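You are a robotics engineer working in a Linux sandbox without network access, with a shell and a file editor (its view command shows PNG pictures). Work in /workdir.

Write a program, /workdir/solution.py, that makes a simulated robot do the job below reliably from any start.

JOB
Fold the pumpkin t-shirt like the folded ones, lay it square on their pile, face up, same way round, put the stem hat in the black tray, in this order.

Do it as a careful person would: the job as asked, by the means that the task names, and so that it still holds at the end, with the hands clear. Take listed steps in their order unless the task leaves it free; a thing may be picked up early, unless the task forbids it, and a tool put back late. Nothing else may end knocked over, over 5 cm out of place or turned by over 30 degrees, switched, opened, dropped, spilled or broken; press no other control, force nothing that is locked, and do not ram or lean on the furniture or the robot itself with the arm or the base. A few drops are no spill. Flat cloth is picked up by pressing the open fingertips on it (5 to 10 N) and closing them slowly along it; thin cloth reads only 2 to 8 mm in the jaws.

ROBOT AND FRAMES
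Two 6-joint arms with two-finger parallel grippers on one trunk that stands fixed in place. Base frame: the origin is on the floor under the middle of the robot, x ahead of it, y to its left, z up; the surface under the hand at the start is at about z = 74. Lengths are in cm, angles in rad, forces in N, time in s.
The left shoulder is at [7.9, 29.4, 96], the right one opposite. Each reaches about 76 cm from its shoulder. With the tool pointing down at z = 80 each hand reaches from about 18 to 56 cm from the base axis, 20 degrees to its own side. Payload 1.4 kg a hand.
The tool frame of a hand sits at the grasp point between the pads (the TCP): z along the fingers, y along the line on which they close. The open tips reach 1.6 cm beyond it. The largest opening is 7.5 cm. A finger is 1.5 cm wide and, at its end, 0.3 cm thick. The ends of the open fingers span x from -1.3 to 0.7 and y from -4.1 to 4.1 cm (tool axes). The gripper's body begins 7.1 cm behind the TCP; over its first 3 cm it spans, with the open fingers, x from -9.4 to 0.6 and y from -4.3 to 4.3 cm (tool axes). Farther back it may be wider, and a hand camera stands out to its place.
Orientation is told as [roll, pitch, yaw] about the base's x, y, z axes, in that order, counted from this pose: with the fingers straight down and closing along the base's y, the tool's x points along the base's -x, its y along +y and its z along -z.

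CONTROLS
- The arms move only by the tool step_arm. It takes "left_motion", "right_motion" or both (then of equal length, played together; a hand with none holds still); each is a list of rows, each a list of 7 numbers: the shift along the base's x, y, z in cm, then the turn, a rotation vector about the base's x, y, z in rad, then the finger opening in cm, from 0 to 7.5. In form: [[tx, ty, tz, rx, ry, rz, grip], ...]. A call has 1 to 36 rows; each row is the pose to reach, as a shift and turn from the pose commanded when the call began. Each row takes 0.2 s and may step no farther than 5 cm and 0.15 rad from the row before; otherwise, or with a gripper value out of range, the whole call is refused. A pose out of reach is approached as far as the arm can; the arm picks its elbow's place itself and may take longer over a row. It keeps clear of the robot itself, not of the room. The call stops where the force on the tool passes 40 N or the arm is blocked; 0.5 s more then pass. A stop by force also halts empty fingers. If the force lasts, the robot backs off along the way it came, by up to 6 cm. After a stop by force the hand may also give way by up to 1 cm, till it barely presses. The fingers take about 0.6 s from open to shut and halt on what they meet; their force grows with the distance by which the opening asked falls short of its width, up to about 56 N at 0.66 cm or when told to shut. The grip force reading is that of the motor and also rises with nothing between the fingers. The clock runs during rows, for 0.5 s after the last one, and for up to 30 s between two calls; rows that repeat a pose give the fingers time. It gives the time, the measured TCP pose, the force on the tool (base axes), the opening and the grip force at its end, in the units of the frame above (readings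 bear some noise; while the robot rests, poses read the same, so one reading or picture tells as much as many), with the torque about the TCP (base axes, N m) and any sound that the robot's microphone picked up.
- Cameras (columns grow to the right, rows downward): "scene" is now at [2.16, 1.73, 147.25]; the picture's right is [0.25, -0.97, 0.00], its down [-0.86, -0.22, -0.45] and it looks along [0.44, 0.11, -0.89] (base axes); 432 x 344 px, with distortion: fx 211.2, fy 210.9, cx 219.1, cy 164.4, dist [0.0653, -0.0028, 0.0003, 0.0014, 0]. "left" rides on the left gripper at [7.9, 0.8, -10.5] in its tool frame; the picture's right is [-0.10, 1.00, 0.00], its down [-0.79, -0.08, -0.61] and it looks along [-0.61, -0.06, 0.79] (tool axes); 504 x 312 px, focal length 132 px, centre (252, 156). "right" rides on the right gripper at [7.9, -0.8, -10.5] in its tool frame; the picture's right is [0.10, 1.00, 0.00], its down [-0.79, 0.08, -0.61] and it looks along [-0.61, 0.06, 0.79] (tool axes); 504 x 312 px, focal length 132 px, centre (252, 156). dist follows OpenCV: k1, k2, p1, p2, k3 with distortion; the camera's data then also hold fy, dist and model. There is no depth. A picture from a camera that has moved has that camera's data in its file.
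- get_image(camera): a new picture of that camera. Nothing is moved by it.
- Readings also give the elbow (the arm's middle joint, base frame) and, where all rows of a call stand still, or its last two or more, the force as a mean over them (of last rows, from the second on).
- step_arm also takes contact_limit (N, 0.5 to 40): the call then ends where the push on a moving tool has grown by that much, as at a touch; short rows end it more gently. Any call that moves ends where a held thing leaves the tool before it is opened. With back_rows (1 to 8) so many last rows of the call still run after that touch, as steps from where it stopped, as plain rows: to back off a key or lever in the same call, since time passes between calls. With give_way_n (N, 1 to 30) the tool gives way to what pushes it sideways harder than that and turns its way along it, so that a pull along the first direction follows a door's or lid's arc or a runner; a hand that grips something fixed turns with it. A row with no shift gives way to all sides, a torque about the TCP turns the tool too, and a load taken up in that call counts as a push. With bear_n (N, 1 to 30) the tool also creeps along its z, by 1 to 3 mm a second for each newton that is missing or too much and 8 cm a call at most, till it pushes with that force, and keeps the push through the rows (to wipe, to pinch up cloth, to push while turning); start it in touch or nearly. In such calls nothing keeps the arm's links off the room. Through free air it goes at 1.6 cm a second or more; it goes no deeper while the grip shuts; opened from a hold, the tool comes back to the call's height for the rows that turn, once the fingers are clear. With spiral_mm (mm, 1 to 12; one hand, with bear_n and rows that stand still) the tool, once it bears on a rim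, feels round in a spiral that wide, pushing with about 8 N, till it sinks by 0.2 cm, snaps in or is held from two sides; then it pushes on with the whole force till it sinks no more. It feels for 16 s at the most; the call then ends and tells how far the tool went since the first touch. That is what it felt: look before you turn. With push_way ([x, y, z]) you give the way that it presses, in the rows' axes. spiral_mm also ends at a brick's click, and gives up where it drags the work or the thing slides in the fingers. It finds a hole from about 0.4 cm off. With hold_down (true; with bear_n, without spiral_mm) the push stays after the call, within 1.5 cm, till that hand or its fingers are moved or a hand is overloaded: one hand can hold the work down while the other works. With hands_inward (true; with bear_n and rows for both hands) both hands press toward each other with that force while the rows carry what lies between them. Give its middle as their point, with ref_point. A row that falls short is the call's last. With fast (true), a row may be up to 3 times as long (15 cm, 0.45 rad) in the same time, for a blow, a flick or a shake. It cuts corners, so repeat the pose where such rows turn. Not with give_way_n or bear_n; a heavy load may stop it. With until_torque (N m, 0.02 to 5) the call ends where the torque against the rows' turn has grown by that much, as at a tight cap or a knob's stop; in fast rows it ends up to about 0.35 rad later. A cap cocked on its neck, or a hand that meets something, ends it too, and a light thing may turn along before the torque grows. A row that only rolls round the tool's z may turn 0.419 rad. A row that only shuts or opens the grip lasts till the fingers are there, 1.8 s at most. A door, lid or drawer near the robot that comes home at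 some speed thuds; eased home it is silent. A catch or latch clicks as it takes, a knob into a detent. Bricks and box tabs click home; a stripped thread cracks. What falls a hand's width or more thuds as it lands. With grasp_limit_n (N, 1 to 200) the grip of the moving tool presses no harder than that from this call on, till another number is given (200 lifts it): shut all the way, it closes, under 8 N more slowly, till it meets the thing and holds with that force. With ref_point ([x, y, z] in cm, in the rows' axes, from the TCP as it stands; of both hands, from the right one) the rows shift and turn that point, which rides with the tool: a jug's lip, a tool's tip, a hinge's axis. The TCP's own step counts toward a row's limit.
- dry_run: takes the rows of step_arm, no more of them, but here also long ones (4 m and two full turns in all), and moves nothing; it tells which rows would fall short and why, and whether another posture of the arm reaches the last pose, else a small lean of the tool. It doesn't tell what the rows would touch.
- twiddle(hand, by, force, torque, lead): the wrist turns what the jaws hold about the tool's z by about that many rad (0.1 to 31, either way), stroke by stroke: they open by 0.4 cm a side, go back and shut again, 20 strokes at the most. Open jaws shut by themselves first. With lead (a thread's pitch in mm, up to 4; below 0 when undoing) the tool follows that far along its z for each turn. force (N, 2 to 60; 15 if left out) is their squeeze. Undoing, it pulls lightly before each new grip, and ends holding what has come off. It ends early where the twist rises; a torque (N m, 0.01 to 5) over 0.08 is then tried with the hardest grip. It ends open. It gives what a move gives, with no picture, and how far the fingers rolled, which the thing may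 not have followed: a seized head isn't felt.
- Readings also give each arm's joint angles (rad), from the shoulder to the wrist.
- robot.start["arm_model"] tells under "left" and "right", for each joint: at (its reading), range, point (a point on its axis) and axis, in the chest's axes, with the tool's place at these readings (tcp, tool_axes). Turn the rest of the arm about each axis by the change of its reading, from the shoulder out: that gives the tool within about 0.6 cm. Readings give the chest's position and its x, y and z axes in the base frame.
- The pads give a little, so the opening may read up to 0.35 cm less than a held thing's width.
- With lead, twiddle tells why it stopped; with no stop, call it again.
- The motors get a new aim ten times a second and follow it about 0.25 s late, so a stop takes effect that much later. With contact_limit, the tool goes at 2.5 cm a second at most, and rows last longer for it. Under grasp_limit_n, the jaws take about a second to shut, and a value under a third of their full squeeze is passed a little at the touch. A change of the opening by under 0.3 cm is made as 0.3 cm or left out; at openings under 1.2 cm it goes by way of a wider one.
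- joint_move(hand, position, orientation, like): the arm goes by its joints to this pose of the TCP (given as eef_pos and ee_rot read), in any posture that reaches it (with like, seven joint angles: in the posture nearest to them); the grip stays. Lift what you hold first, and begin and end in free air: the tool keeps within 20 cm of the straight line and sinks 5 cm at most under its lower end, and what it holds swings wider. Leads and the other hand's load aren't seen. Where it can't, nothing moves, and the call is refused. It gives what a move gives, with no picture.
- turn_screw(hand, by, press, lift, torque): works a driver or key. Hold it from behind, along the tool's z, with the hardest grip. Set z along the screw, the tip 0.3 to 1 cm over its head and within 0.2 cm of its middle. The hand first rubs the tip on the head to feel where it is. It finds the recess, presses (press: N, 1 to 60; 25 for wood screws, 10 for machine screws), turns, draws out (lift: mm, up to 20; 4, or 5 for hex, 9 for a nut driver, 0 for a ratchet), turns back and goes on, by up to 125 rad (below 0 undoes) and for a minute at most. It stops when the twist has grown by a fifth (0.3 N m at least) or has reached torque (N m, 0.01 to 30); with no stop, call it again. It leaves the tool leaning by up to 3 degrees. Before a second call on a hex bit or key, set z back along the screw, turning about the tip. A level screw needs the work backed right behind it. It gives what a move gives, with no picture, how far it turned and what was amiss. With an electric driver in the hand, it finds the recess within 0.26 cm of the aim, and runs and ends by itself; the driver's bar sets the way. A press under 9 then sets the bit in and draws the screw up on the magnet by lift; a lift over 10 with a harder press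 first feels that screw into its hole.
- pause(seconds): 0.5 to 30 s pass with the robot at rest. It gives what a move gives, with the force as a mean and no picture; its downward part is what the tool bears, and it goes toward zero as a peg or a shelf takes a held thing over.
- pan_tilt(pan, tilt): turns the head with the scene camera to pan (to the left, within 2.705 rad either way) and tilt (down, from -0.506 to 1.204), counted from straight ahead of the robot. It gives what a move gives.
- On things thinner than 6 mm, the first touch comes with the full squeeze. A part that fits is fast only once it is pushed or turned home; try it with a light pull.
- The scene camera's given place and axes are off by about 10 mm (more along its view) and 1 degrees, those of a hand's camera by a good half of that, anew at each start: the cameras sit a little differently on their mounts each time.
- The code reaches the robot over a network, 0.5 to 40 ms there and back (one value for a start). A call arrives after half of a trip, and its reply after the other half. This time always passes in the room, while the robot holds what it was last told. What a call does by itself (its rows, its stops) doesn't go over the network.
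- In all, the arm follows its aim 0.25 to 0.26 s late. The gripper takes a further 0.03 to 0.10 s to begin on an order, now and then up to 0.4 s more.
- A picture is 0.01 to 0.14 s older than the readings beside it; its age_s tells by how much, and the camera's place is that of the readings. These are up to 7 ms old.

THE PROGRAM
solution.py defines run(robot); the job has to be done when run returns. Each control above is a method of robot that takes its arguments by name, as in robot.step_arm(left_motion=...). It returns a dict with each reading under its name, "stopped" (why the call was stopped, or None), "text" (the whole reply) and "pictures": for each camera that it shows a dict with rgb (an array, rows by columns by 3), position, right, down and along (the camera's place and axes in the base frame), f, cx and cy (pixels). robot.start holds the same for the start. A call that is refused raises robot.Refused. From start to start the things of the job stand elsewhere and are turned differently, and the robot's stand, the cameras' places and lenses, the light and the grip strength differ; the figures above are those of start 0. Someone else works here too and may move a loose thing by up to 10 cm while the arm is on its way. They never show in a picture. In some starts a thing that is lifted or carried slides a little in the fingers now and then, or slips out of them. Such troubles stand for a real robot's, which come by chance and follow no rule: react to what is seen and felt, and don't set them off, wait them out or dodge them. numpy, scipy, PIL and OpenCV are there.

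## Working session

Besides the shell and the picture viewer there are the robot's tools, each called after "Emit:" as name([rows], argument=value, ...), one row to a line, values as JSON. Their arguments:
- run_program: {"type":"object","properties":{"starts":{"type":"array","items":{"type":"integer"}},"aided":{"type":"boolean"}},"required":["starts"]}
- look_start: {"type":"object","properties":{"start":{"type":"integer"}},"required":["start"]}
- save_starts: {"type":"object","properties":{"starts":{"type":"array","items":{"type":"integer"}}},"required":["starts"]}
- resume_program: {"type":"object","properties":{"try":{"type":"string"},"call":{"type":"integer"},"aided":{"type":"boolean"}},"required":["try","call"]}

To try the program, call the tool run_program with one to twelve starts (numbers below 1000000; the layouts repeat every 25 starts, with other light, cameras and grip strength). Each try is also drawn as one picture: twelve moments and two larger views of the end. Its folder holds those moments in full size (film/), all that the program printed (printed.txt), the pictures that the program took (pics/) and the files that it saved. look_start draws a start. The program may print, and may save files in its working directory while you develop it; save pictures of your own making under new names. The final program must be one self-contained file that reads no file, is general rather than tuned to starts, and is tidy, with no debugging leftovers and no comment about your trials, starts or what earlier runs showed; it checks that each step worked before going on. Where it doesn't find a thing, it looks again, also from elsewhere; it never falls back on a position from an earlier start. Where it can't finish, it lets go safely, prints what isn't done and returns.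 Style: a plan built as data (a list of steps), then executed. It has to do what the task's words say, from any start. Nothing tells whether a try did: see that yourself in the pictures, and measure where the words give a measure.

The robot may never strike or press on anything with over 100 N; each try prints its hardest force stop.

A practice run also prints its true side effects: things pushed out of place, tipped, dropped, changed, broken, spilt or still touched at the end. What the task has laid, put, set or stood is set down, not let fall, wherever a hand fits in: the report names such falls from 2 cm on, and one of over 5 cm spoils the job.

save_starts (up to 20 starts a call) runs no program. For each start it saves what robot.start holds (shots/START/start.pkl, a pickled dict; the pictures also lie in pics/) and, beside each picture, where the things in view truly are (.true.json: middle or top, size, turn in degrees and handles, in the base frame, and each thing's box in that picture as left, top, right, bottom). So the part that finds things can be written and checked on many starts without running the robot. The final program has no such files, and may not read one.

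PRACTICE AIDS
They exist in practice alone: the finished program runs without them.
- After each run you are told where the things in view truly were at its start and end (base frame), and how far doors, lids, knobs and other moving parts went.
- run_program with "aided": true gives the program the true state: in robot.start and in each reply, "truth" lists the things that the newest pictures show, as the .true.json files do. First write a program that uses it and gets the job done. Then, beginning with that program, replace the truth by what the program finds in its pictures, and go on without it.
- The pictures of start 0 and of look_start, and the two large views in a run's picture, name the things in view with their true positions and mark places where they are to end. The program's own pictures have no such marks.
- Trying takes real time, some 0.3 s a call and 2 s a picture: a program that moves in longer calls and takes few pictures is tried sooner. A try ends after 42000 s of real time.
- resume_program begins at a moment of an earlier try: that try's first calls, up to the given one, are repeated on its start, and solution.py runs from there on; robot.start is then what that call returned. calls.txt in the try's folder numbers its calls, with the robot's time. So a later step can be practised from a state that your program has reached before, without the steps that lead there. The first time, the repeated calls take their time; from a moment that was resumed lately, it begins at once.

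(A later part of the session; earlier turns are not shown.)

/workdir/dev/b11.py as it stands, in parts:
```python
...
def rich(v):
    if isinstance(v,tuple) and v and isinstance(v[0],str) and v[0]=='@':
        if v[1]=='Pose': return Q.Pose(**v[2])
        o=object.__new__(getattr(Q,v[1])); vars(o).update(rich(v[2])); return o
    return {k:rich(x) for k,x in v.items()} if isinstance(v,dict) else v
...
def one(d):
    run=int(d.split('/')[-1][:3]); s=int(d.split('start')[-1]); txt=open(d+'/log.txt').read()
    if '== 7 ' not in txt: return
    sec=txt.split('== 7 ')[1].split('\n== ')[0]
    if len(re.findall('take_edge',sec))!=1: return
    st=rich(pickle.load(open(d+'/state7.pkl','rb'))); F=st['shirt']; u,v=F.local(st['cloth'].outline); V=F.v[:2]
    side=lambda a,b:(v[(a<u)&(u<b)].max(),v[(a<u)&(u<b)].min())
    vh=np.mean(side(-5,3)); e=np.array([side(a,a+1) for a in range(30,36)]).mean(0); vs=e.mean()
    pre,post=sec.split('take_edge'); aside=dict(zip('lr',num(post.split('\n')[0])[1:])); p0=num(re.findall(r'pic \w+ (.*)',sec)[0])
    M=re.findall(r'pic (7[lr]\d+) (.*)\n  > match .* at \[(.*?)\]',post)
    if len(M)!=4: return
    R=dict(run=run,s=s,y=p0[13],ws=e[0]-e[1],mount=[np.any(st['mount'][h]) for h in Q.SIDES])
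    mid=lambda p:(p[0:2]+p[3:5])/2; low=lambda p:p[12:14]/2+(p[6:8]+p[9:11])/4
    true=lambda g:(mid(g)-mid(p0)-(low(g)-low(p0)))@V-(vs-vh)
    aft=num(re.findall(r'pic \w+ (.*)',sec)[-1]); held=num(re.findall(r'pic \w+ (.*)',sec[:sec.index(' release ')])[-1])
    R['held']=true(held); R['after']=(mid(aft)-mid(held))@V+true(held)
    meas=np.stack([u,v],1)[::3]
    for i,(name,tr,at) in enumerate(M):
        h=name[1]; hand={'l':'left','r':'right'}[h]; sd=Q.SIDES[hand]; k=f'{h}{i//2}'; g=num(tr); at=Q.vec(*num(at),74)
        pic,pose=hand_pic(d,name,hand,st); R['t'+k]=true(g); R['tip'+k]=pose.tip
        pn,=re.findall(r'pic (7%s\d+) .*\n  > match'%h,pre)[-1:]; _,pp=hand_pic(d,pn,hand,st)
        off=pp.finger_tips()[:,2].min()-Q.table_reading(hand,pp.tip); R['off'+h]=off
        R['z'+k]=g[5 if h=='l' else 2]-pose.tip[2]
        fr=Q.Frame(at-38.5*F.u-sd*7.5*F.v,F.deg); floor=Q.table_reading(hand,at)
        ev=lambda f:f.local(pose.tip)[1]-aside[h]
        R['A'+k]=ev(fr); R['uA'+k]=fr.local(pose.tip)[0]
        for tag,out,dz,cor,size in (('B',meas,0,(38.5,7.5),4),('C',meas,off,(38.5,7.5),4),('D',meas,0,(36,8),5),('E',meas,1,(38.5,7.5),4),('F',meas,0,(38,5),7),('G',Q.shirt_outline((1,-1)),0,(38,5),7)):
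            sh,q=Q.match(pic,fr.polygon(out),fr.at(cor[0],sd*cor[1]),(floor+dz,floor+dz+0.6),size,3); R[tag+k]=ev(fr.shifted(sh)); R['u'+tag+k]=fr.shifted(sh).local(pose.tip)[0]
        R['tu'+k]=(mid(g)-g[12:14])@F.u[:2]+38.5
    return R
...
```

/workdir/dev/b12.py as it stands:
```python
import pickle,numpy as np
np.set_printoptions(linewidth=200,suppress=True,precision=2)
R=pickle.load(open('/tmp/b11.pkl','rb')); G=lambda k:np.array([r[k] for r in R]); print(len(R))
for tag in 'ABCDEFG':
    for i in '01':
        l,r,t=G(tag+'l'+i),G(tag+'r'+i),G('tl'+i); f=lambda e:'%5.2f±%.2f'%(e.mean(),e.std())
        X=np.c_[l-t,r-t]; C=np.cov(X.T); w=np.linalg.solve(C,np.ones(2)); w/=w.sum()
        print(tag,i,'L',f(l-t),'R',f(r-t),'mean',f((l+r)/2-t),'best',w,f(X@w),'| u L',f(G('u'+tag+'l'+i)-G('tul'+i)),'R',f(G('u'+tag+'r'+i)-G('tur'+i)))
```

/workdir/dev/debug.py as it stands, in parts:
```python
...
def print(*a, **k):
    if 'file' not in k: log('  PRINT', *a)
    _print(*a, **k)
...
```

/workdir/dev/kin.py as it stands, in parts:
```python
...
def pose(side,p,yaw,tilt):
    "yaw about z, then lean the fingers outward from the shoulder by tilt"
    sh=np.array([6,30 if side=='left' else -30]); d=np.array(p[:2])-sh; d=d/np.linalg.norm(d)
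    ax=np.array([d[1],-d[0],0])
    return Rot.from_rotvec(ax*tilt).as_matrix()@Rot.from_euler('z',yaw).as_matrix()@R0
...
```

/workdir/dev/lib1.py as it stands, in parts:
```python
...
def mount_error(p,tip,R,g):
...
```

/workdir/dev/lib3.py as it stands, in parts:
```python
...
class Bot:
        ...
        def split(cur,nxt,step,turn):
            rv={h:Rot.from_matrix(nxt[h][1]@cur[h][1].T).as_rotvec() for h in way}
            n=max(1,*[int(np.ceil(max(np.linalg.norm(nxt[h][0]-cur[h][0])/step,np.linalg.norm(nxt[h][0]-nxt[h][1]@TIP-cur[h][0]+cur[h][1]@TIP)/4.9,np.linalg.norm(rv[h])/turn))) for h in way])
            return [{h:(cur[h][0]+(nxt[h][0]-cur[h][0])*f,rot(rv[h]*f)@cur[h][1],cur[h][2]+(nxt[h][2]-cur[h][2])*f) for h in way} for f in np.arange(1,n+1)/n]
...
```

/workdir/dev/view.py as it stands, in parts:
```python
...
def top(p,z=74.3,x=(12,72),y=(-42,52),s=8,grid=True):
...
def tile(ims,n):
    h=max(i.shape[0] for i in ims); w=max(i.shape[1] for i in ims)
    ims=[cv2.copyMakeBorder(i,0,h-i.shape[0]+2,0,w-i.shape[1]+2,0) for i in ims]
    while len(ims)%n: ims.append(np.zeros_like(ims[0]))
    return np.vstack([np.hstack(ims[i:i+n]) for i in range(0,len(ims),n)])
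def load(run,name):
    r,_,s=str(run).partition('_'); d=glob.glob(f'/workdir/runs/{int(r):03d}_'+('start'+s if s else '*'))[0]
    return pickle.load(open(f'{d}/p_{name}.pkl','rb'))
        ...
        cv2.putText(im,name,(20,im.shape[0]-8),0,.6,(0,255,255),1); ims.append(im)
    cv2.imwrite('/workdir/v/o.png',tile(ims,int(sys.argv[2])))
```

```bash
cd /workdir/dev; cat >> b12.py <<'EOF'
t=G('tl1'); eA=(G('Al1')+G('Ar1'))/2-t+.37; eC=.65*G('Cl1')+.35*G('Cr1')-t; eC-=eC.mean()
for r,a,c in sorted(zip(R,eA,eC),key=lambda x:x[0]['s']%25): print(r['run'],'%3d L%2d y%2.0f ws%.1f'%(r['s'],r['s']%25,r['y'],r['ws']),''.join('-M'[int(m)] for m in r['mount']),'off %5.1f %5.1f dz %4.1f %4.1f | A %5.1f C %5.1f (L %5.1f R %5.1f)| t %5.1f held %5.1f after %5.1f'%(r['offl'],r['offr'],r['zl1'],r['zr1'],a,c,r['Cl1']-r['tl1']-.2,r['Cr1']-r['tl1']+.89,r['tl1'],r['held'],r['after']))
EOF
python3 b12.py | tail -48
```

```text
31 250 L 0 y19 ws17.5 MM off   0.2  -0.0 dz  0.4 -0.1 | A   0.1 C   0.2 (L  -0.3 R   1.0)| t  -0.3 held  -0.1 after  -0.1
32 300 L 0 y18 ws19.6 MM off   0.2   0.0 dz  0.5  0.9 | A  -0.6 C  -1.0 (L  -1.2 R  -0.7)| t   0.2 held   1.2 after   1.7
37 401 L 1 y25 ws18.1 -M off  -0.4  -1.0 dz  0.8  0.3 | A   0.2 C  -0.1 (L  -0.2 R   0.1)| t   0.9 held  -0.2 after  -2.1
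31 252 L 2 y16 ws18.4 MM off   0.0   1.0 dz -0.5 -1.1 | A  -0.6 C  -0.1 (L  -0.3 R   0.4)| t   0.1 held   0.3 after   0.6
31 253 L 3 y 9 ws19.1 MM off   0.5   0.8 dz  0.2 -0.4 | A   1.0 C   1.1 (L   1.1 R   1.1)| t  -1.3 held  -1.4 after  -1.2
32 303 L 3 y 8 ws19.1 MM off   0.6   0.8 dz -0.1 -0.7 | A   1.2 C   1.2 (L   0.8 R   1.9)| t  -1.4 held  -1.4 after  -1.1
31 254 L 4 y 9 ws17.3 MM off  -0.6  -1.5 dz  0.5  1.2 | A   0.9 C   0.5 (L   0.5 R   0.6)| t  -0.4 held  -0.6 after  -1.7
32 304 L 4 y 9 ws16.0 MM off  -0.5  -1.6 dz  1.1  2.1 | A   0.4 C  -0.4 (L  -0.5 R  -0.2)| t  -0.2 held  -1.1 after  -1.6
37 404 L 4 y 8 ws16.0 MM off  -0.6  -1.5 dz  0.6  1.2 | A   1.1 C   1.0 (L   0.9 R   1.2)| t  -1.4 held  -1.5 after  -1.6
37 429 L 4 y 9 ws17.1 -- off  -0.6  -1.5 dz  1.2  1.2 | A   0.9 C   0.3 (L   0.1 R   0.7)| t  -0.3 held  -1.1 after  -1.9
37 454 L 4 y 8 ws16.7 MM off  -0.6  -1.5 dz  0.6  0.6 | A   1.4 C   1.0 (L   1.1 R   0.9)| t  -1.3 held  -1.8 after  -1.8
31 255 L 5 y20 ws18.9 MM off  -0.2  -0.5 dz  1.2 -0.0 | A   0.6 C   0.5 (L   0.5 R   0.4)| t  -0.1 held   0.1 after   0.5
32 305 L 5 y21 ws18.7 MM off  -0.2  -0.5 dz  0.4  0.2 | A   0.1 C  -0.1 (L  -0.1 R   0.0)| t   0.4 held   0.5 after   0.8
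31 256 L 6 y18 ws19.0 MM off  -0.4   0.3 dz  1.4 -0.6 | A  -1.0 C  -0.5 (L  -0.5 R  -0.6)| t   0.7 held   0.7 after   0.9
31 281 L 6 y19 ws18.5 M- off  -0.4   0.3 dz  0.5  1.1 | A   0.3 C   1.0 (L   1.1 R   0.8)| t  -1.5 held  -1.2 after  -0.5
32 306 L 6 y17 ws18.4 MM off  -0.4   0.3 dz  0.6 -0.9 | A  -0.4 C   0.0 (L  -0.1 R   0.2)| t  -0.3 held   0.1 after   0.7
32 331 L 6 y19 ws20.0 MM off  -0.4   0.3 dz  1.0 -0.3 | A  -0.5 C  -0.2 (L  -0.4 R   0.1)| t   1.5 held   1.8 after   1.8
37 406 L 6 y18 ws19.8 M- off  -0.4   0.3 dz  1.0 -0.6 | A  -0.4 C  -0.3 (L  -0.4 R  -0.1)| t   0.7 held   0.5 after   0.9
32 307 L 7 y22 ws19.2 MM off  -0.1   0.7 dz  0.4 -1.2 | A  -0.9 C  -0.6 (L  -0.6 R  -0.6)| t   0.7 held   0.8 after   0.4
37 407 L 7 y23 ws19.4 MM off  -0.1   0.7 dz  0.5 -0.9 | A  -1.5 C  -1.1 (L  -1.0 R  -1.4)| t   1.7 held   1.3 after   1.7
31 258 L 8 y16 ws18.0 MM off  -0.2  -0.5 dz  0.6  0.4 | A   0.2 C  -0.1 (L  -0.4 R   0.4)| t   0.5 held   0.3 after   0.4
31 283 L 8 y16 ws17.8 MM off  -0.3  -0.5 dz  0.0  1.9 | A  -0.6 C  -0.6 (L  -0.4 R  -0.9)| t   0.6 held  -0.0 after  -0.1
32 308 L 8 y17 ws17.1 MM off  -0.2  -0.5 dz  0.8  0.4 | A  -0.1 C  -0.4 (L  -0.2 R  -0.7)| t  -0.3 held  -1.1 after  -0.9
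32 333 L 8 y17 ws18.3 MM off  -0.3  -0.4 dz  0.4  0.7 | A  -0.1 C  -0.2 (L  -0.3 R  -0.1)| t   1.2 held   0.6 after   0.6
31 259 L 9 y25 ws17.8 -M off  -0.3  -0.5 dz  0.1 -0.2 | A   0.6 C   0.7 (L   0.9 R   0.2)| t  -0.9 held  -1.1 after  -1.9
32 309 L 9 y25 ws17.3 MM off  -0.3  -0.6 dz  0.8 -0.9 | A  -0.1 C  -0.2 (L   0.2 R  -1.0)| t  -0.7 held  -0.7 after  -0.5
31 260 L10 y14 ws18.6 MM off  -0.2  -0.4 dz  0.2  0.3 | A  -0.2 C  -0.4 (L  -0.4 R  -0.4)| t   0.3 held   0.4 after   0.7
31 285 L10 y14 ws17.8 MM off  -0.2  -0.4 dz  0.4  0.3 | A   0.6 C   0.8 (L   0.7 R   0.9)| t  -0.9 held  -1.0 after  -1.1
32 310 L10 y14 ws16.3 MM off  -0.2  -0.4 dz  0.4  0.8 | A   0.8 C   0.7 (L   0.6 R   0.8)| t  -1.2 held  -1.8 after  -1.8
32 335 L10 y13 ws18.0 MM off  -0.1  -0.4 dz  0.2  0.1 | A   0.1 C  -0.1 (L   0.0 R  -0.3)| t  -0.4 held  -0.5 after  -0.1
34  37 L12 y14 ws19.5 -M off  -0.2   0.6 dz  0.7  0.6 | A  -1.0 C  -0.4 (L  -0.3 R  -0.7)| t   0.5 held   0.9 after   0.9
37  12 L12 y17 ws18.7 MM off  -0.2   0.5 dz  0.5  0.2 | A  -0.8 C  -0.4 (L  -0.3 R  -0.5)| t   1.0 held   0.6 after   1.0
34  38 L13 y13 ws18.2 -M off  -0.2   0.1 dz  1.0 -0.1 | A  -0.2 C  -0.2 (L  -0.2 R  -0.0)| t  -0.0 held  -0.1 after  -0.1
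34  39 L14 y15 ws18.3 MM off   0.1   0.1 dz  0.3 -0.5 | A   0.3 C   0.2 (L   0.4 R  -0.2)| t  -1.1 held  -0.9 after  -0.6
34  40 L15 y25 ws17.3 MM off  -0.2   0.4 dz  0.7  0.1 | A  -0.4 C   0.1 (L   0.8 R  -1.0)| t  -1.2 held  -0.6 after  -0.8
34  41 L16 y16 ws19.0 MM off   0.4  -0.3 dz  0.4  0.5 | A   0.5 C  -0.0 (L  -0.5 R   0.8)| t  -0.1 held  -0.6 after  -0.3
34  42 L17 y15 ws18.5 MM off  -0.3  -0.3 dz  0.9  0.1 | A  -0.3 C  -0.3 (L  -0.2 R  -0.5)| t   0.7 held   0.1 after   0.2
37  17 L17 y14 ws18.1 MM off  -0.3  -0.3 dz  0.4  0.3 | A   0.4 C   0.4 (L   0.3 R   0.5)| t   0.0 held  -0.5 after  -0.0
34  43 L18 y26 ws18.7 -M off  -0.1   0.5 dz  0.1 -1.0 | A  -1.0 C  -0.6 (L  -0.2 R  -1.3)| t   0.4 held   0.4 after   1.1
34  44 L19 y26 ws19.4 MM off  -0.1  -0.3 dz  0.2 -0.2 | A   0.4 C  -0.0 (L  -0.2 R   0.3)| t   0.6 held  -0.3 after  -0.7
37  19 L19 y25 ws18.7 MM off  -0.1  -0.4 dz  0.5 -0.1 | A  -0.4 C  -0.8 (L  -0.9 R  -0.5)| t   0.7 held   0.5 after   0.9
37 419 L19 y25 ws19.9 MM off   0.0  -0.4 dz  0.2 -0.1 | A   0.2 C   0.1 (L   0.5 R  -0.6)| t   0.1 held  -0.4 after  -0.3
34  45 L20 y 9 ws18.5 MM off   0.0   0.7 dz  0.3 -0.8 | A  -0.4 C  -0.2 (L  -0.4 R   0.2)| t   0.0 held  -0.1 after   0.2
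34  46 L21 y20 ws18.9 -- off  -0.4  -0.1 dz  1.1 -0.6 | A  -0.7 C  -0.4 (L  -0.3 R  -0.6)| t   1.4 held   0.8 after   0.8
37  21 L21 y20 ws19.6 MM off  -0.4  -0.0 dz  1.0 -0.3 | A   0.1 C   0.1 (L  -0.2 R   0.6)| t   1.1 held  -0.1 after   0.2
34  47 L22 y15 ws18.3 MM off   0.1   0.2 dz  0.4  0.3 | A  -1.0 C  -1.0 (L  -1.0 R  -1.0)| t  -0.4 held   0.6 after   1.3
34  48 L23 y18 ws18.8 MM off   0.0  -0.1 dz  1.4  0.3 | A   0.4 C   0.5 (L   0.8 R   0.0)| t  -0.7 held  -0.7 after  -0.5
37 423 L23 y18 ws17.9 MM off   0.1  -0.0 dz  0.4 -0.3 | A   0.2 C   0.2 (L   0.5 R  -0.2)| t  -1.0 held  -0.5 after  -0.5
```

```bash
cd /workdir/dev; sed -i "s/('G',Q.shirt_outline((1,-1)),0,(38,5),7))/('G',Q.shirt_outline((1,-1)),off,(38.5,7.5),4),('H',Q.shirt_outline((1,-1),R['ws']\/2),off,(38.5,7.5),4),('I',Q.shirt_outline((1,-1),R['ws']\/2),off,(37,8),5),('J',Q.shirt_outline((1,-1),R['ws']\/2),off*.7,(38.5,7.5),4))/" b11.py; python3 b11.py 31 32 34 37; sed -i "s/'ABCDEFG'/'ACGHIJ'/" b12.py; python3 b12.py | head -13
```

```text
48
A 0 L  0.14±0.85 R -0.86±1.31 mean -0.36±0.89 best [0.79 0.21] -0.07±0.81 | u L  1.07±1.04 R  1.22±1.12
A 1 L -0.03±0.83 R -0.72±0.88 mean -0.37±0.65 best [0.53 0.47] -0.35±0.65 | u L  1.23±0.47 R  0.96±0.68
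C 0 L  0.26±0.73 R -1.16±1.11 mean -0.45±0.80 best [0.86 0.14]  0.05±0.72 | u L  0.56±1.00 R  0.56±0.86
C 1 L  0.20±0.58 R -0.89±0.71 mean -0.35±0.57 best [0.72 0.28] -0.11±0.55 | u L  0.72±0.61 R  0.45±0.60
G 0 L  0.28±0.89 R -0.98±1.13 mean -0.35±0.83 best [0.68 0.32] -0.12±0.81 | u L  0.89±0.92 R  0.95±0.74
G 1 L  0.12±0.85 R -0.82±0.78 mean -0.35±0.52 best [0.46 0.54] -0.39±0.52 | u L  1.08±0.42 R  0.81±0.50
H 0 L  0.40±0.70 R -1.17±1.19 mean -0.38±0.81 best [0.87 0.13]  0.21±0.69 | u L  0.88±0.96 R  0.93±0.74
H 1 L  0.28±0.57 R -0.97±0.69 mean -0.35±0.53 best [0.66 0.34] -0.14±0.52 | u L  1.07±0.43 R  0.82±0.52
I 0 L  0.41±0.67 R -1.14±1.13 mean -0.36±0.76 best [0.87 0.13]  0.20±0.66 | u L  0.91±0.97 R  0.98±0.73
I 1 L  0.22±0.58 R -0.87±0.67 mean -0.32±0.53 best [0.63 0.37] -0.18±0.52 | u L  1.14±0.44 R  0.93±0.53
J 0 L  0.38±0.71 R -1.14±1.27 mean -0.38±0.83 best [0.88 0.12]  0.20±0.69 | u L  0.92±0.98 R  0.97±0.81
J 1 L  0.22±0.57 R -0.94±0.74 mean -0.36±0.56 best [0.73 0.27] -0.10±0.54 | u L  1.12±0.45 R  0.87±0.56
```

```bash
cd /workdir/dev; ls /workdir/shots | wc -l; ls /workdir/runs/037_start454/pics | head -8; cat > b13.py <<'EOF'
# mount_error on other pictures
from b11 import *
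np.set_printoptions(precision=2,suppress=True,linewidth=200)
def me(d,name,hand,st):
    try: p,r,last=pickle.load(open(f'{d}/p_{name}.pkl','rb'))
    except FileNotFoundError: return 'x'
    a=object.__new__(Q.Arms); a.reply=last; p={**p,'rgb':(p['rgb']*st['gains'][hand]).astype('f4')}
    return Q.mount_error(p,a.pose(hand))
S={}
for run in sys.argv[1:]:
  for d in sorted(glob.glob(f'/workdir/runs/{int(run):03d}_start*')):
    try: st=rich(pickle.load(open(d+'/state7.pkl','rb')))
    except FileNotFoundError: continue
    for hand in Q.SIDES:
        h=hand[0]; ref=me(d,f'1{h}0',hand,st); out=[]
        for n in ('1%s0','2%s0','2%s1','4%s0','7%s0','10%s0','11%s0','14%s0'):
            e=me(d,n%h,hand,st)
            if isinstance(e,str): continue
            S.setdefault(n%h,[]).append(None if e is None else (e-ref if ref is not None else 'ok'))
            out.append(f"{n%h}:{e}")
        if ref is None: print(d[-8:],*out)
for k,v in S.items():
    E=np.array([e for e in v if isinstance(e,np.ndarray)]); print(k,len(v),'none',sum(e is None for e in v),np.median(E,0),E.std(0),np.abs(E).max(0))
EOF
python3 b13.py 31 32 34 37
```

```text
12
000_left.json
000_left.png
000_right.json
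000_right.png
000_scene.json
000_scene.png
004_scene.json
004_scene.png
start259 1l0:None 2l0:[-0.59 -0.45 -0.35] 2l1:[-0.54 -0.47 -0.37] 4l0:[-0.21 -0.54 -0.98] 7l0:[-1.21 -0.6   0.76] 10l0:[-0.69 -0.31 -0.12] 11l0:[-0.57 -0.33 -0.34]
start281 1r0:None 7r0:[-0.94  0.71  1.18] 10r0:[-1.01  0.71  1.35] 11r0:[-0.91  0.71  1.15] 14r0:[-0.94  0.78  1.14]
_start37 1l0:None 2l0:None 2l1:None 4l0:[ 0.02 -0.48 -0.46] 7l0:[-0.08 -0.65 -0.35] 10l0:[ 0.06 -0.63 -0.36] 11l0:[ 0.09 -0.69 -0.58]
_start38 1l0:None 2l0:None 2l1:None 7l0:[ 0.17  0.03 -0.23] 10l0:[ 0.19  0.04 -0.27] 11l0:[ 0.19  0.04 -0.33]
_start43 1l0:None 2l0:None 2l1:None 4l0:[0.73 0.25 0.2 ] 7l0:[ 1.74  0.14 -1.38] 10l0:[0.67 0.41 0.29] 11l0:[ 2.35  0.01 -2.32]
_start46 1l0:None 2l0:None 2l1:None 4l0:[-0.22 -0.65  0.71] 7l0:[-1.75 -0.06  2.62] 10l0:[-0.36 -0.46  1.07] 11l0:[-0.39 -0.49  0.7 ]
_start46 1r0:None 7r0:[ 4.73  0.95 -7.67] 10r0:[ 0.34 -0.17 -0.09] 11r0:[ 1.22  0.06 -1.86] 14r0:[ 0.25 -0.26 -0.03]
start401 1l0:None 2l0:None 2l1:None 4l0:None 7l0:[-1.36 -1.04  0.99] 10l0:[-1.4  -1.08  1.09] 11l0:[-1.34 -1.09  0.93]
start406 1r0:None 7r0:[-0.27  0.09  0.03] 10r0:[-0.26  0.08  0.13] 11r0:[-0.28  0.06 -0.02] 14r0:[-0.18  0.08 -0.06]
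start429 1l0:None 2l0:None 2l1:None 7l0:[-0.82 -0.36  0.66] 10l0:[-0.84 -0.38  0.67] 11l0:[-0.82 -0.32  0.65]
start429 1r0:None 4r0:None 7r0:[-0.56  0.39  2.01] 10r0:[-0.17  0.17  1.43] 11r0:[-0.16  0.19  1.51] 14r0:[-0.22  0.24  1.47]
1l0 48 none 7 [0. 0. 0.] [0. 0. 0.] [0. 0. 0.]
2l0 48 none 13 [-0.02  0.   -0.03] [0.04 0.03 0.06] [0.09 0.08 0.2 ]
2l1 48 none 22 [ 0.02 -0.01 -0.01] [0.32 0.22 0.64] [1.66 1.13 3.28]
4l0 24 none 2 [ 0.    0.01 -0.04] [0.04 0.03 0.08] [0.08 0.07 0.25]
7l0 48 none 1 [-0.15  0.05  0.07] [0.62 0.29 0.86] [2.24 1.19 3.35]
10l0 48 none 0 [0.02 0.05 0.08] [0.11 0.12 0.1 ] [0.21 0.23 0.37]
11l0 48 none 3 [ 0.07  0.06 -0.02] [0.55 0.21 0.91] [3.28 0.93 5.4 ]
1r0 48 none 4 [0. 0. 0.] [0. 0. 0.] [0. 0. 0.]
7r0 48 none 3 [ 0.02  0.03 -0.02] [0.53 0.21 0.77] [2.13 0.9  2.83]
10r0 48 none 0 [ 0.    0.05 -0.  ] [0.22 0.08 0.32] [0.93 0.32 1.39]
11r0 48 none 1 [ 0.03  0.01 -0.05] [0.07 0.06 0.08] [0.16 0.17 0.27]
14r0 48 none 3 [-0.02  0.03 -0.02] [0.5 0.2 0.9] [2.06 0.82 3.81]
4r0 24 none 2 [-0.02  0.02 -0.03] [0.1  0.05 0.13] [0.34 0.17 0.54]
```

```bash
cd /workdir/dev; cat /workdir/runs/037_start454/pics/000_left.json | head -c 600; echo; ls /workdir/runs/03[3-7]*/pics/000_left.png | wc -l; ls /workdir/shots; cat > b14.py <<'EOF'
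from b11 import *
import json
np.set_printoptions(precision=2,suppress=True,linewidth=200)
ims=[]
for d in sorted(glob.glob('/workdir/runs/037_start*')):
    st=rich(pickle.load(open(d+'/state7.pkl','rb'))); s0=rich(pickle.load(open(d+'/state0.pkl','rb')))
    for hand in Q.SIDES:
        j=json.load(open(f'{d}/pics/000_{hand}.json')); p={k:(np.array(v) if isinstance(v,list) else v) for k,v in j.items()}
        p['rgb']=(cv2.imread(f'{d}/pics/000_{hand}.png')[...,::-1]*st['gains'][hand]).astype('f4')
        pose=s0['aim'][hand]; print(d[-8:],hand,Q.mount_error(p,pose),st['mount'][hand])
EOF
python3 b14.py
```

```text
{"position": [18.43, 7.68, 110.67], "right": [0.1033, 0.9946, 0.0009], "down": [0.7947, -0.083, 0.6013], "along": [0.5982, -0.0614, -0.799], "f": 132.1, "cx": 252.0, "cy": 156.0, "age_s": 0.028}
12
0
1
10
11
2
3
4
5
6
7
8
9
_start12 left [-0.25  0.4  -0.07] [-0.26  0.43 -0.06]
_start12 right [-0.06  0.07 -0.45] [-0.13  0.07 -0.34]
_start17 left [-0.26 -0.63  0.28] [-0.34 -0.66  0.17]
_start17 right [-0.25 -0.01 -0.16] [-0.23 -0.05 -0.09]
_start19 left [-0.62  0.56  1.58] [-0.66  0.56  1.58]
_start19 right [ 0.72  0.07 -0.3 ] [ 0.73  0.09 -0.16]
_start21 left [0.1  0.23 0.18] [0.14 0.23 0.19]
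_start21 right [0.47 0.73 0.44] [0.32 0.7  0.5 ]
start401 left None [0. 0. 0.]
start401 right [-0.53  0.41  0.28] [-0.56  0.41  0.3 ]
start404 left [-0.65 -0.    1.17] [-0.65  0.02  1.1 ]
start404 right None [ 0.36 -0.03  0.22]
start406 left [-0.29  1.05  0.05] [-0.27  1.04 -0.01]
start406 right [-0.17  0.09 -0.03] [0. 0. 0.]
start407 left [-0.18  0.55  0.11] [-0.2   0.56  0.12]
start407 right [-0.1   0.12  0.46] [-0.03  0.11  0.48]
start419 left [-0.09 -0.36  0.38] [-0.06 -0.41  0.37]
start419 right [ 0.01  0.03 -0.49] [ 0.05  0.05 -0.47]
start423 left [ 0.18  0.33 -0.29] [ 0.17  0.32 -0.27]
start423 right [-0.9   0.31  0.64] [-0.91  0.26  0.64]
start429 left [-1.   -0.44  0.64] [0. 0. 0.]
start429 right None [0. 0. 0.]
start454 left [-0.59  0.37  0.83] [-0.56  0.38  0.81]
start454 right None [ 0.06 -0.37  0.99]
```

```bash
cd /workdir/dev; cat a12.py; python3 a12.py 34 37 | cut -c1-220; python3 - <<'EOF'
import pickle
p,r,_=pickle.load(open('/workdir/runs/037_start454/p_S13.pkl','rb'))
for t in r['truth']:
    if 'shirt' in t['name']: print(t)
EOF
```

```text
# a12.py RUN [name]: laid shirt in the pile's frame (pile: u +-9.95, v +-9, nape 8.7)
from view import *
run=sys.argv[1]; names=sys.argv[2:] or ['13s0','S13']
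for d in sorted(glob.glob(f'/workdir/runs/{int(run):03d}_start*')):
    s=d.split('start')[-1]; prev=None
    for name in names:
        try: p,r,_=load(f'{run}_{s}',name)
        except Exception: continue
        P=[t for t in r['truth'] if t['name'].startswith('folded')]; T=[t for t in r['truth'] if t['name']=='pumpkin t-shirt'][0]
        if not P: continue
        P=max(P,key=lambda t:t['centre'][2]); c=np.array(P['centre']); a=np.radians(P['yaw']+90); R=np.array([[np.cos(a),np.sin(a)],[-np.sin(a),np.cos(a)]])
        f=lambda q:(np.array(q)[...,:2]-c[:2])@R.T
        C=f(T['corners']); C=np.array([C[np.argmax(C@w)] for w in ((-1,1),(-1,-1),(1,1),(1,-1))])
        g=lambda q:'%5.1f,%5.1f'%tuple(q)
        out=f"NL{g(C[0])} NR{g(C[1])} FL{g(C[2])} FR{g(C[3])} nape{g(f(T['neck']))} z{T['neck'][2]-78.1:4.1f} hem{g(f(T['own_corners'][0]))}|{g(f(T['own_corners'][1]))} mid{g(f(T['centre']))} h{T['top_z']-78.1:.1f} o{T['lies_open']}"
        if out!=prev: print(s if prev is None else '  +',out)
        prev=out
{'name': 'pumpkin t-shirt', 'centre': [27.4, -23.6, 79.4], 'corners': [[34.3, -13.1, 80.6], [19.2, -16.4, 79.7], [21.0, -32.5, 79.9], [36.7, -31.0, 78.2]], 'top_z': 81.4, 'own_corners': [[35.8, -17.0, 78.8], [37.2, -28.1, 79.4], [29.1, -19.9, 79.5], [30.4, -29.2, 79.5]], 'lies_open': 0.26, 'neck': [35.8, -25.8, 79.0]}
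{'name': 'folded pumpkin t-shirt', 'centre': [28.1, -23.9, 77.0], 'size': [18.0, 19.9, 2.0], 'yaw': -92.0, 'tilt': 0, 'foot_top_z': [76.0, 78.1]}
{'name': 'folded pumpkin t-shirt', 'centre': [28.7, -24.6, 75.0], 'size': [18.0, 19.9, 2.0], 'yaw': -94.0, 'tilt': 0, 'foot_top_z': [73.7, 76.2]}
```

```bash
cd /workdir/dev; python3 a12.py 34 S13 | cut -c1-220; python3 a12.py 37 S13| cut -c1-220
```

```text
37 NL -8.4,  8.5 NR -8.4, -9.4 FL  6.5,  7.5 FR  4.7,-10.5 nape  3.8, -0.5 z 2.0 hem  6.2,  2.6|  4.8, -7.6 mid -1.7, -0.6 h5.1 o0.27
38 NL-10.4,  7.8 NR -9.4, -9.5 FL  6.4,  8.9 FR  7.8, -8.7 nape  8.2, -0.9 z 0.1 hem  5.3,  5.7|  6.8, -6.6 mid -1.6, -0.4 h3.6 o0.29
39 NL -9.7,  9.1 NR-10.7, -8.2 FL  6.5,  7.8 FR  6.9, -8.6 nape  7.9, -2.1 z 0.1 hem  4.8,  5.1|  4.6, -3.9 mid -1.8,  0.1 h5.2 o0.27
40 NL-10.8, 10.6 NR-12.3, -7.8 FL  6.7,  9.2 FR  4.5, -7.9 nape  6.6,  0.6 z 0.1 hem  5.1,  6.5|  3.4, -3.5 mid -3.2,  1.1 h3.2 o0.29
41 NL -4.1,  5.4 NR -4.3,-12.2 FL 11.4,  6.0 FR 11.4,-12.1 nape 12.4, -2.8 z-1.4 hem 11.1,  2.2| 10.3, -7.1 mid  3.5, -3.4 h3.0 o0.27
42 NL -8.3,  8.5 NR -8.7, -9.2 FL  7.2,  9.6 FR  6.9, -8.8 nape  8.3,  0.8 z 1.2 hem  7.5,  4.8|  6.6, -4.5 mid -0.9, -0.3 h3.3 o0.27
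43 NL -9.5,  8.9 NR -8.0, -9.6 FL  7.4,  9.7 FR  8.5, -8.4 nape  8.9,  0.0 z 0.3 hem  7.2,  7.1|  7.1, -3.8 mid -0.8,  0.4 h3.3 o0.29
44 NL -7.2,  8.5 NR -7.7,-10.7 FL  7.6,  9.3 FR  8.7, -8.8 nape  8.6,  1.8 z 0.7 hem  7.8,  3.9|  8.1, -6.8 mid -0.2, -0.7 h3.2 o0.28
45 NL -7.7,  7.2 NR -8.1, -9.9 FL  7.2,  9.3 FR  8.1, -9.4 nape  8.8, -0.5 z 0.4 hem  7.2,  5.0|  6.7, -4.6 mid -0.6, -0.9 h3.5 o0.28
46 NL -6.2,  6.6 NR -5.1,-11.6 FL  5.9, 10.5 FR 11.0, -9.4 nape  9.1,  1.8 z 1.3 hem 10.4,  2.6| 10.8, -6.9 mid  1.4, -1.1 h4.4 o0.29
47 NL -7.9,  8.9 NR -8.8, -8.8 FL  8.6,  7.9 FR  7.0,-10.2 nape  8.6, -0.4 z 1.4 hem  7.4,  4.0|  6.7, -6.5 mid -0.6, -0.1 h4.6 o0.27
48 NL -4.4,  5.9 NR -5.7,-11.7 FL 11.5,  6.6 FR 11.6,-10.3 nape 11.9, -2.4 z-1.9 hem 10.0,  4.5| 10.4, -6.3 mid  2.9, -2.5 h3.6 o0.28
12 NL -8.5,  9.7 NR-10.4, -8.6 FL  6.7, 10.3 FR  6.5,-10.0 nape  8.6,  0.7 z 0.1 hem  6.4,  4.2|  6.5, -7.3 mid -1.4,  0.2 h3.4 o0.31
17 NL-10.1,  8.7 NR -8.3, -9.6 FL  6.9,  9.5 FR  8.0, -7.6 nape  8.2,  1.0 z 0.1 hem  5.5,  6.8|  7.2, -4.7 mid -1.6,  0.1 h3.5 o0.3
19 NL -9.1,  9.4 NR-10.0, -9.2 FL  7.0,  9.3 FR  6.4, -9.8 nape  8.2,  1.1 z 0.1 hem  6.4,  6.7|  6.1, -7.4 mid -1.5,  0.1 h3.5 o0.3
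21 NL -8.5,  9.4 NR-10.2, -7.9 FL  7.5,  8.7 FR  6.1,-10.4 nape  7.9, -0.6 z 0.1 hem  7.2,  3.6|  5.5, -6.5 mid -1.4, -0.7 h3.6 o0.29
401 NL -7.6,  7.5 NR -8.7, -9.3 FL  8.6,  8.6 FR  8.3,-10.0 nape  7.3,  1.7 z 1.2 hem  9.0,  5.4|  7.6, -7.3 mid -0.6, -1.2 h3.8 o0.28
404 NL -9.1,  8.1 NR -9.2, -9.0 FL  7.4,  9.2 FR  8.2, -8.1 nape  8.9, -0.2 z 1.2 hem  6.5,  5.2|  6.8, -2.9 mid -1.0, -0.1 h4.7 o0.27
406 NL -7.0,  9.2 NR -9.1, -9.5 FL  7.2,  9.4 FR  8.2, -8.3 nape  8.1,  1.5 z 2.0 hem  8.7,  4.5|  7.3, -6.2 mid -0.4, -0.4 h4.6 o0.29
407 NL -9.0,  9.0 NR -9.9, -9.3 FL  6.8,  9.5 FR  7.0, -9.7 nape  8.2,  0.4 z 0.2 hem  6.6,  3.1|  6.2, -7.5 mid -1.3, -0.5 h3.3 o0.3
419 NL-10.8,  9.2 NR-10.6, -9.2 FL  6.3, 11.0 FR  7.6, -8.6 nape  8.4,  1.5 z 0.1 hem  5.7,  6.6|  4.4, -8.2 mid -1.8,  0.3 h3.3 o0.33
423 NL -9.0,  8.3 NR-10.5, -9.8 FL  7.2,  8.2 FR  7.2, -8.9 nape  8.2, -0.2 z 0.1 hem  6.1,  5.4|  5.0, -6.4 mid -1.8, -0.6 h3.0 o0.29
429 NL -7.7,  7.4 NR -8.2, -8.2 FL  9.2,  9.1 FR  7.6, -9.2 nape  8.6, -1.2 z 0.6 hem  9.6,  5.0|  8.2, -4.8 mid -0.2, -0.4 h3.5 o0.26
454 NL -9.2,  7.2 NR -6.8, -8.8 FL  5.8, 11.0 FR  8.8, -6.8 nape  7.8, -1.6 z 0.9 hem  7.5,  7.2|  9.2, -3.9 mid -0.7,  0.3 h3.3 o0.26
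```

```bash
cd /workdir/dev; cat > b15.py <<'EOF'
from view import *
ims=[]
for a in sys.argv[2:]:
    rs,name=a.split('/'); p,r,_=load(rs,name); T=[t for t in r['truth'] if t['name']=='pumpkin t-shirt'][0]; n=T['neck']
    im=top(p,74.5,(int(n[0])-44,int(n[0])+6),(int(n[1])-24,int(n[1])+24),6.5,False); im=cv2.convertScaleAbs(im,alpha=1.2)
    cv2.putText(im,a,(2,12),0,.45,(0,255,255),1); ims.append(im)
cv2.imwrite('/workdir/v/o.png',tile(ims,int(sys.argv[1])))
EOF
python3 b15.py 5 37_454/4s1 37_429/4s1 37_17/4s1 37_12/4s1 34_45/4s1 37_401/4s1 37_407/4s1 37_423/4s1 37_454/2s1 37_406/2s1
```

```text
(no output)
```

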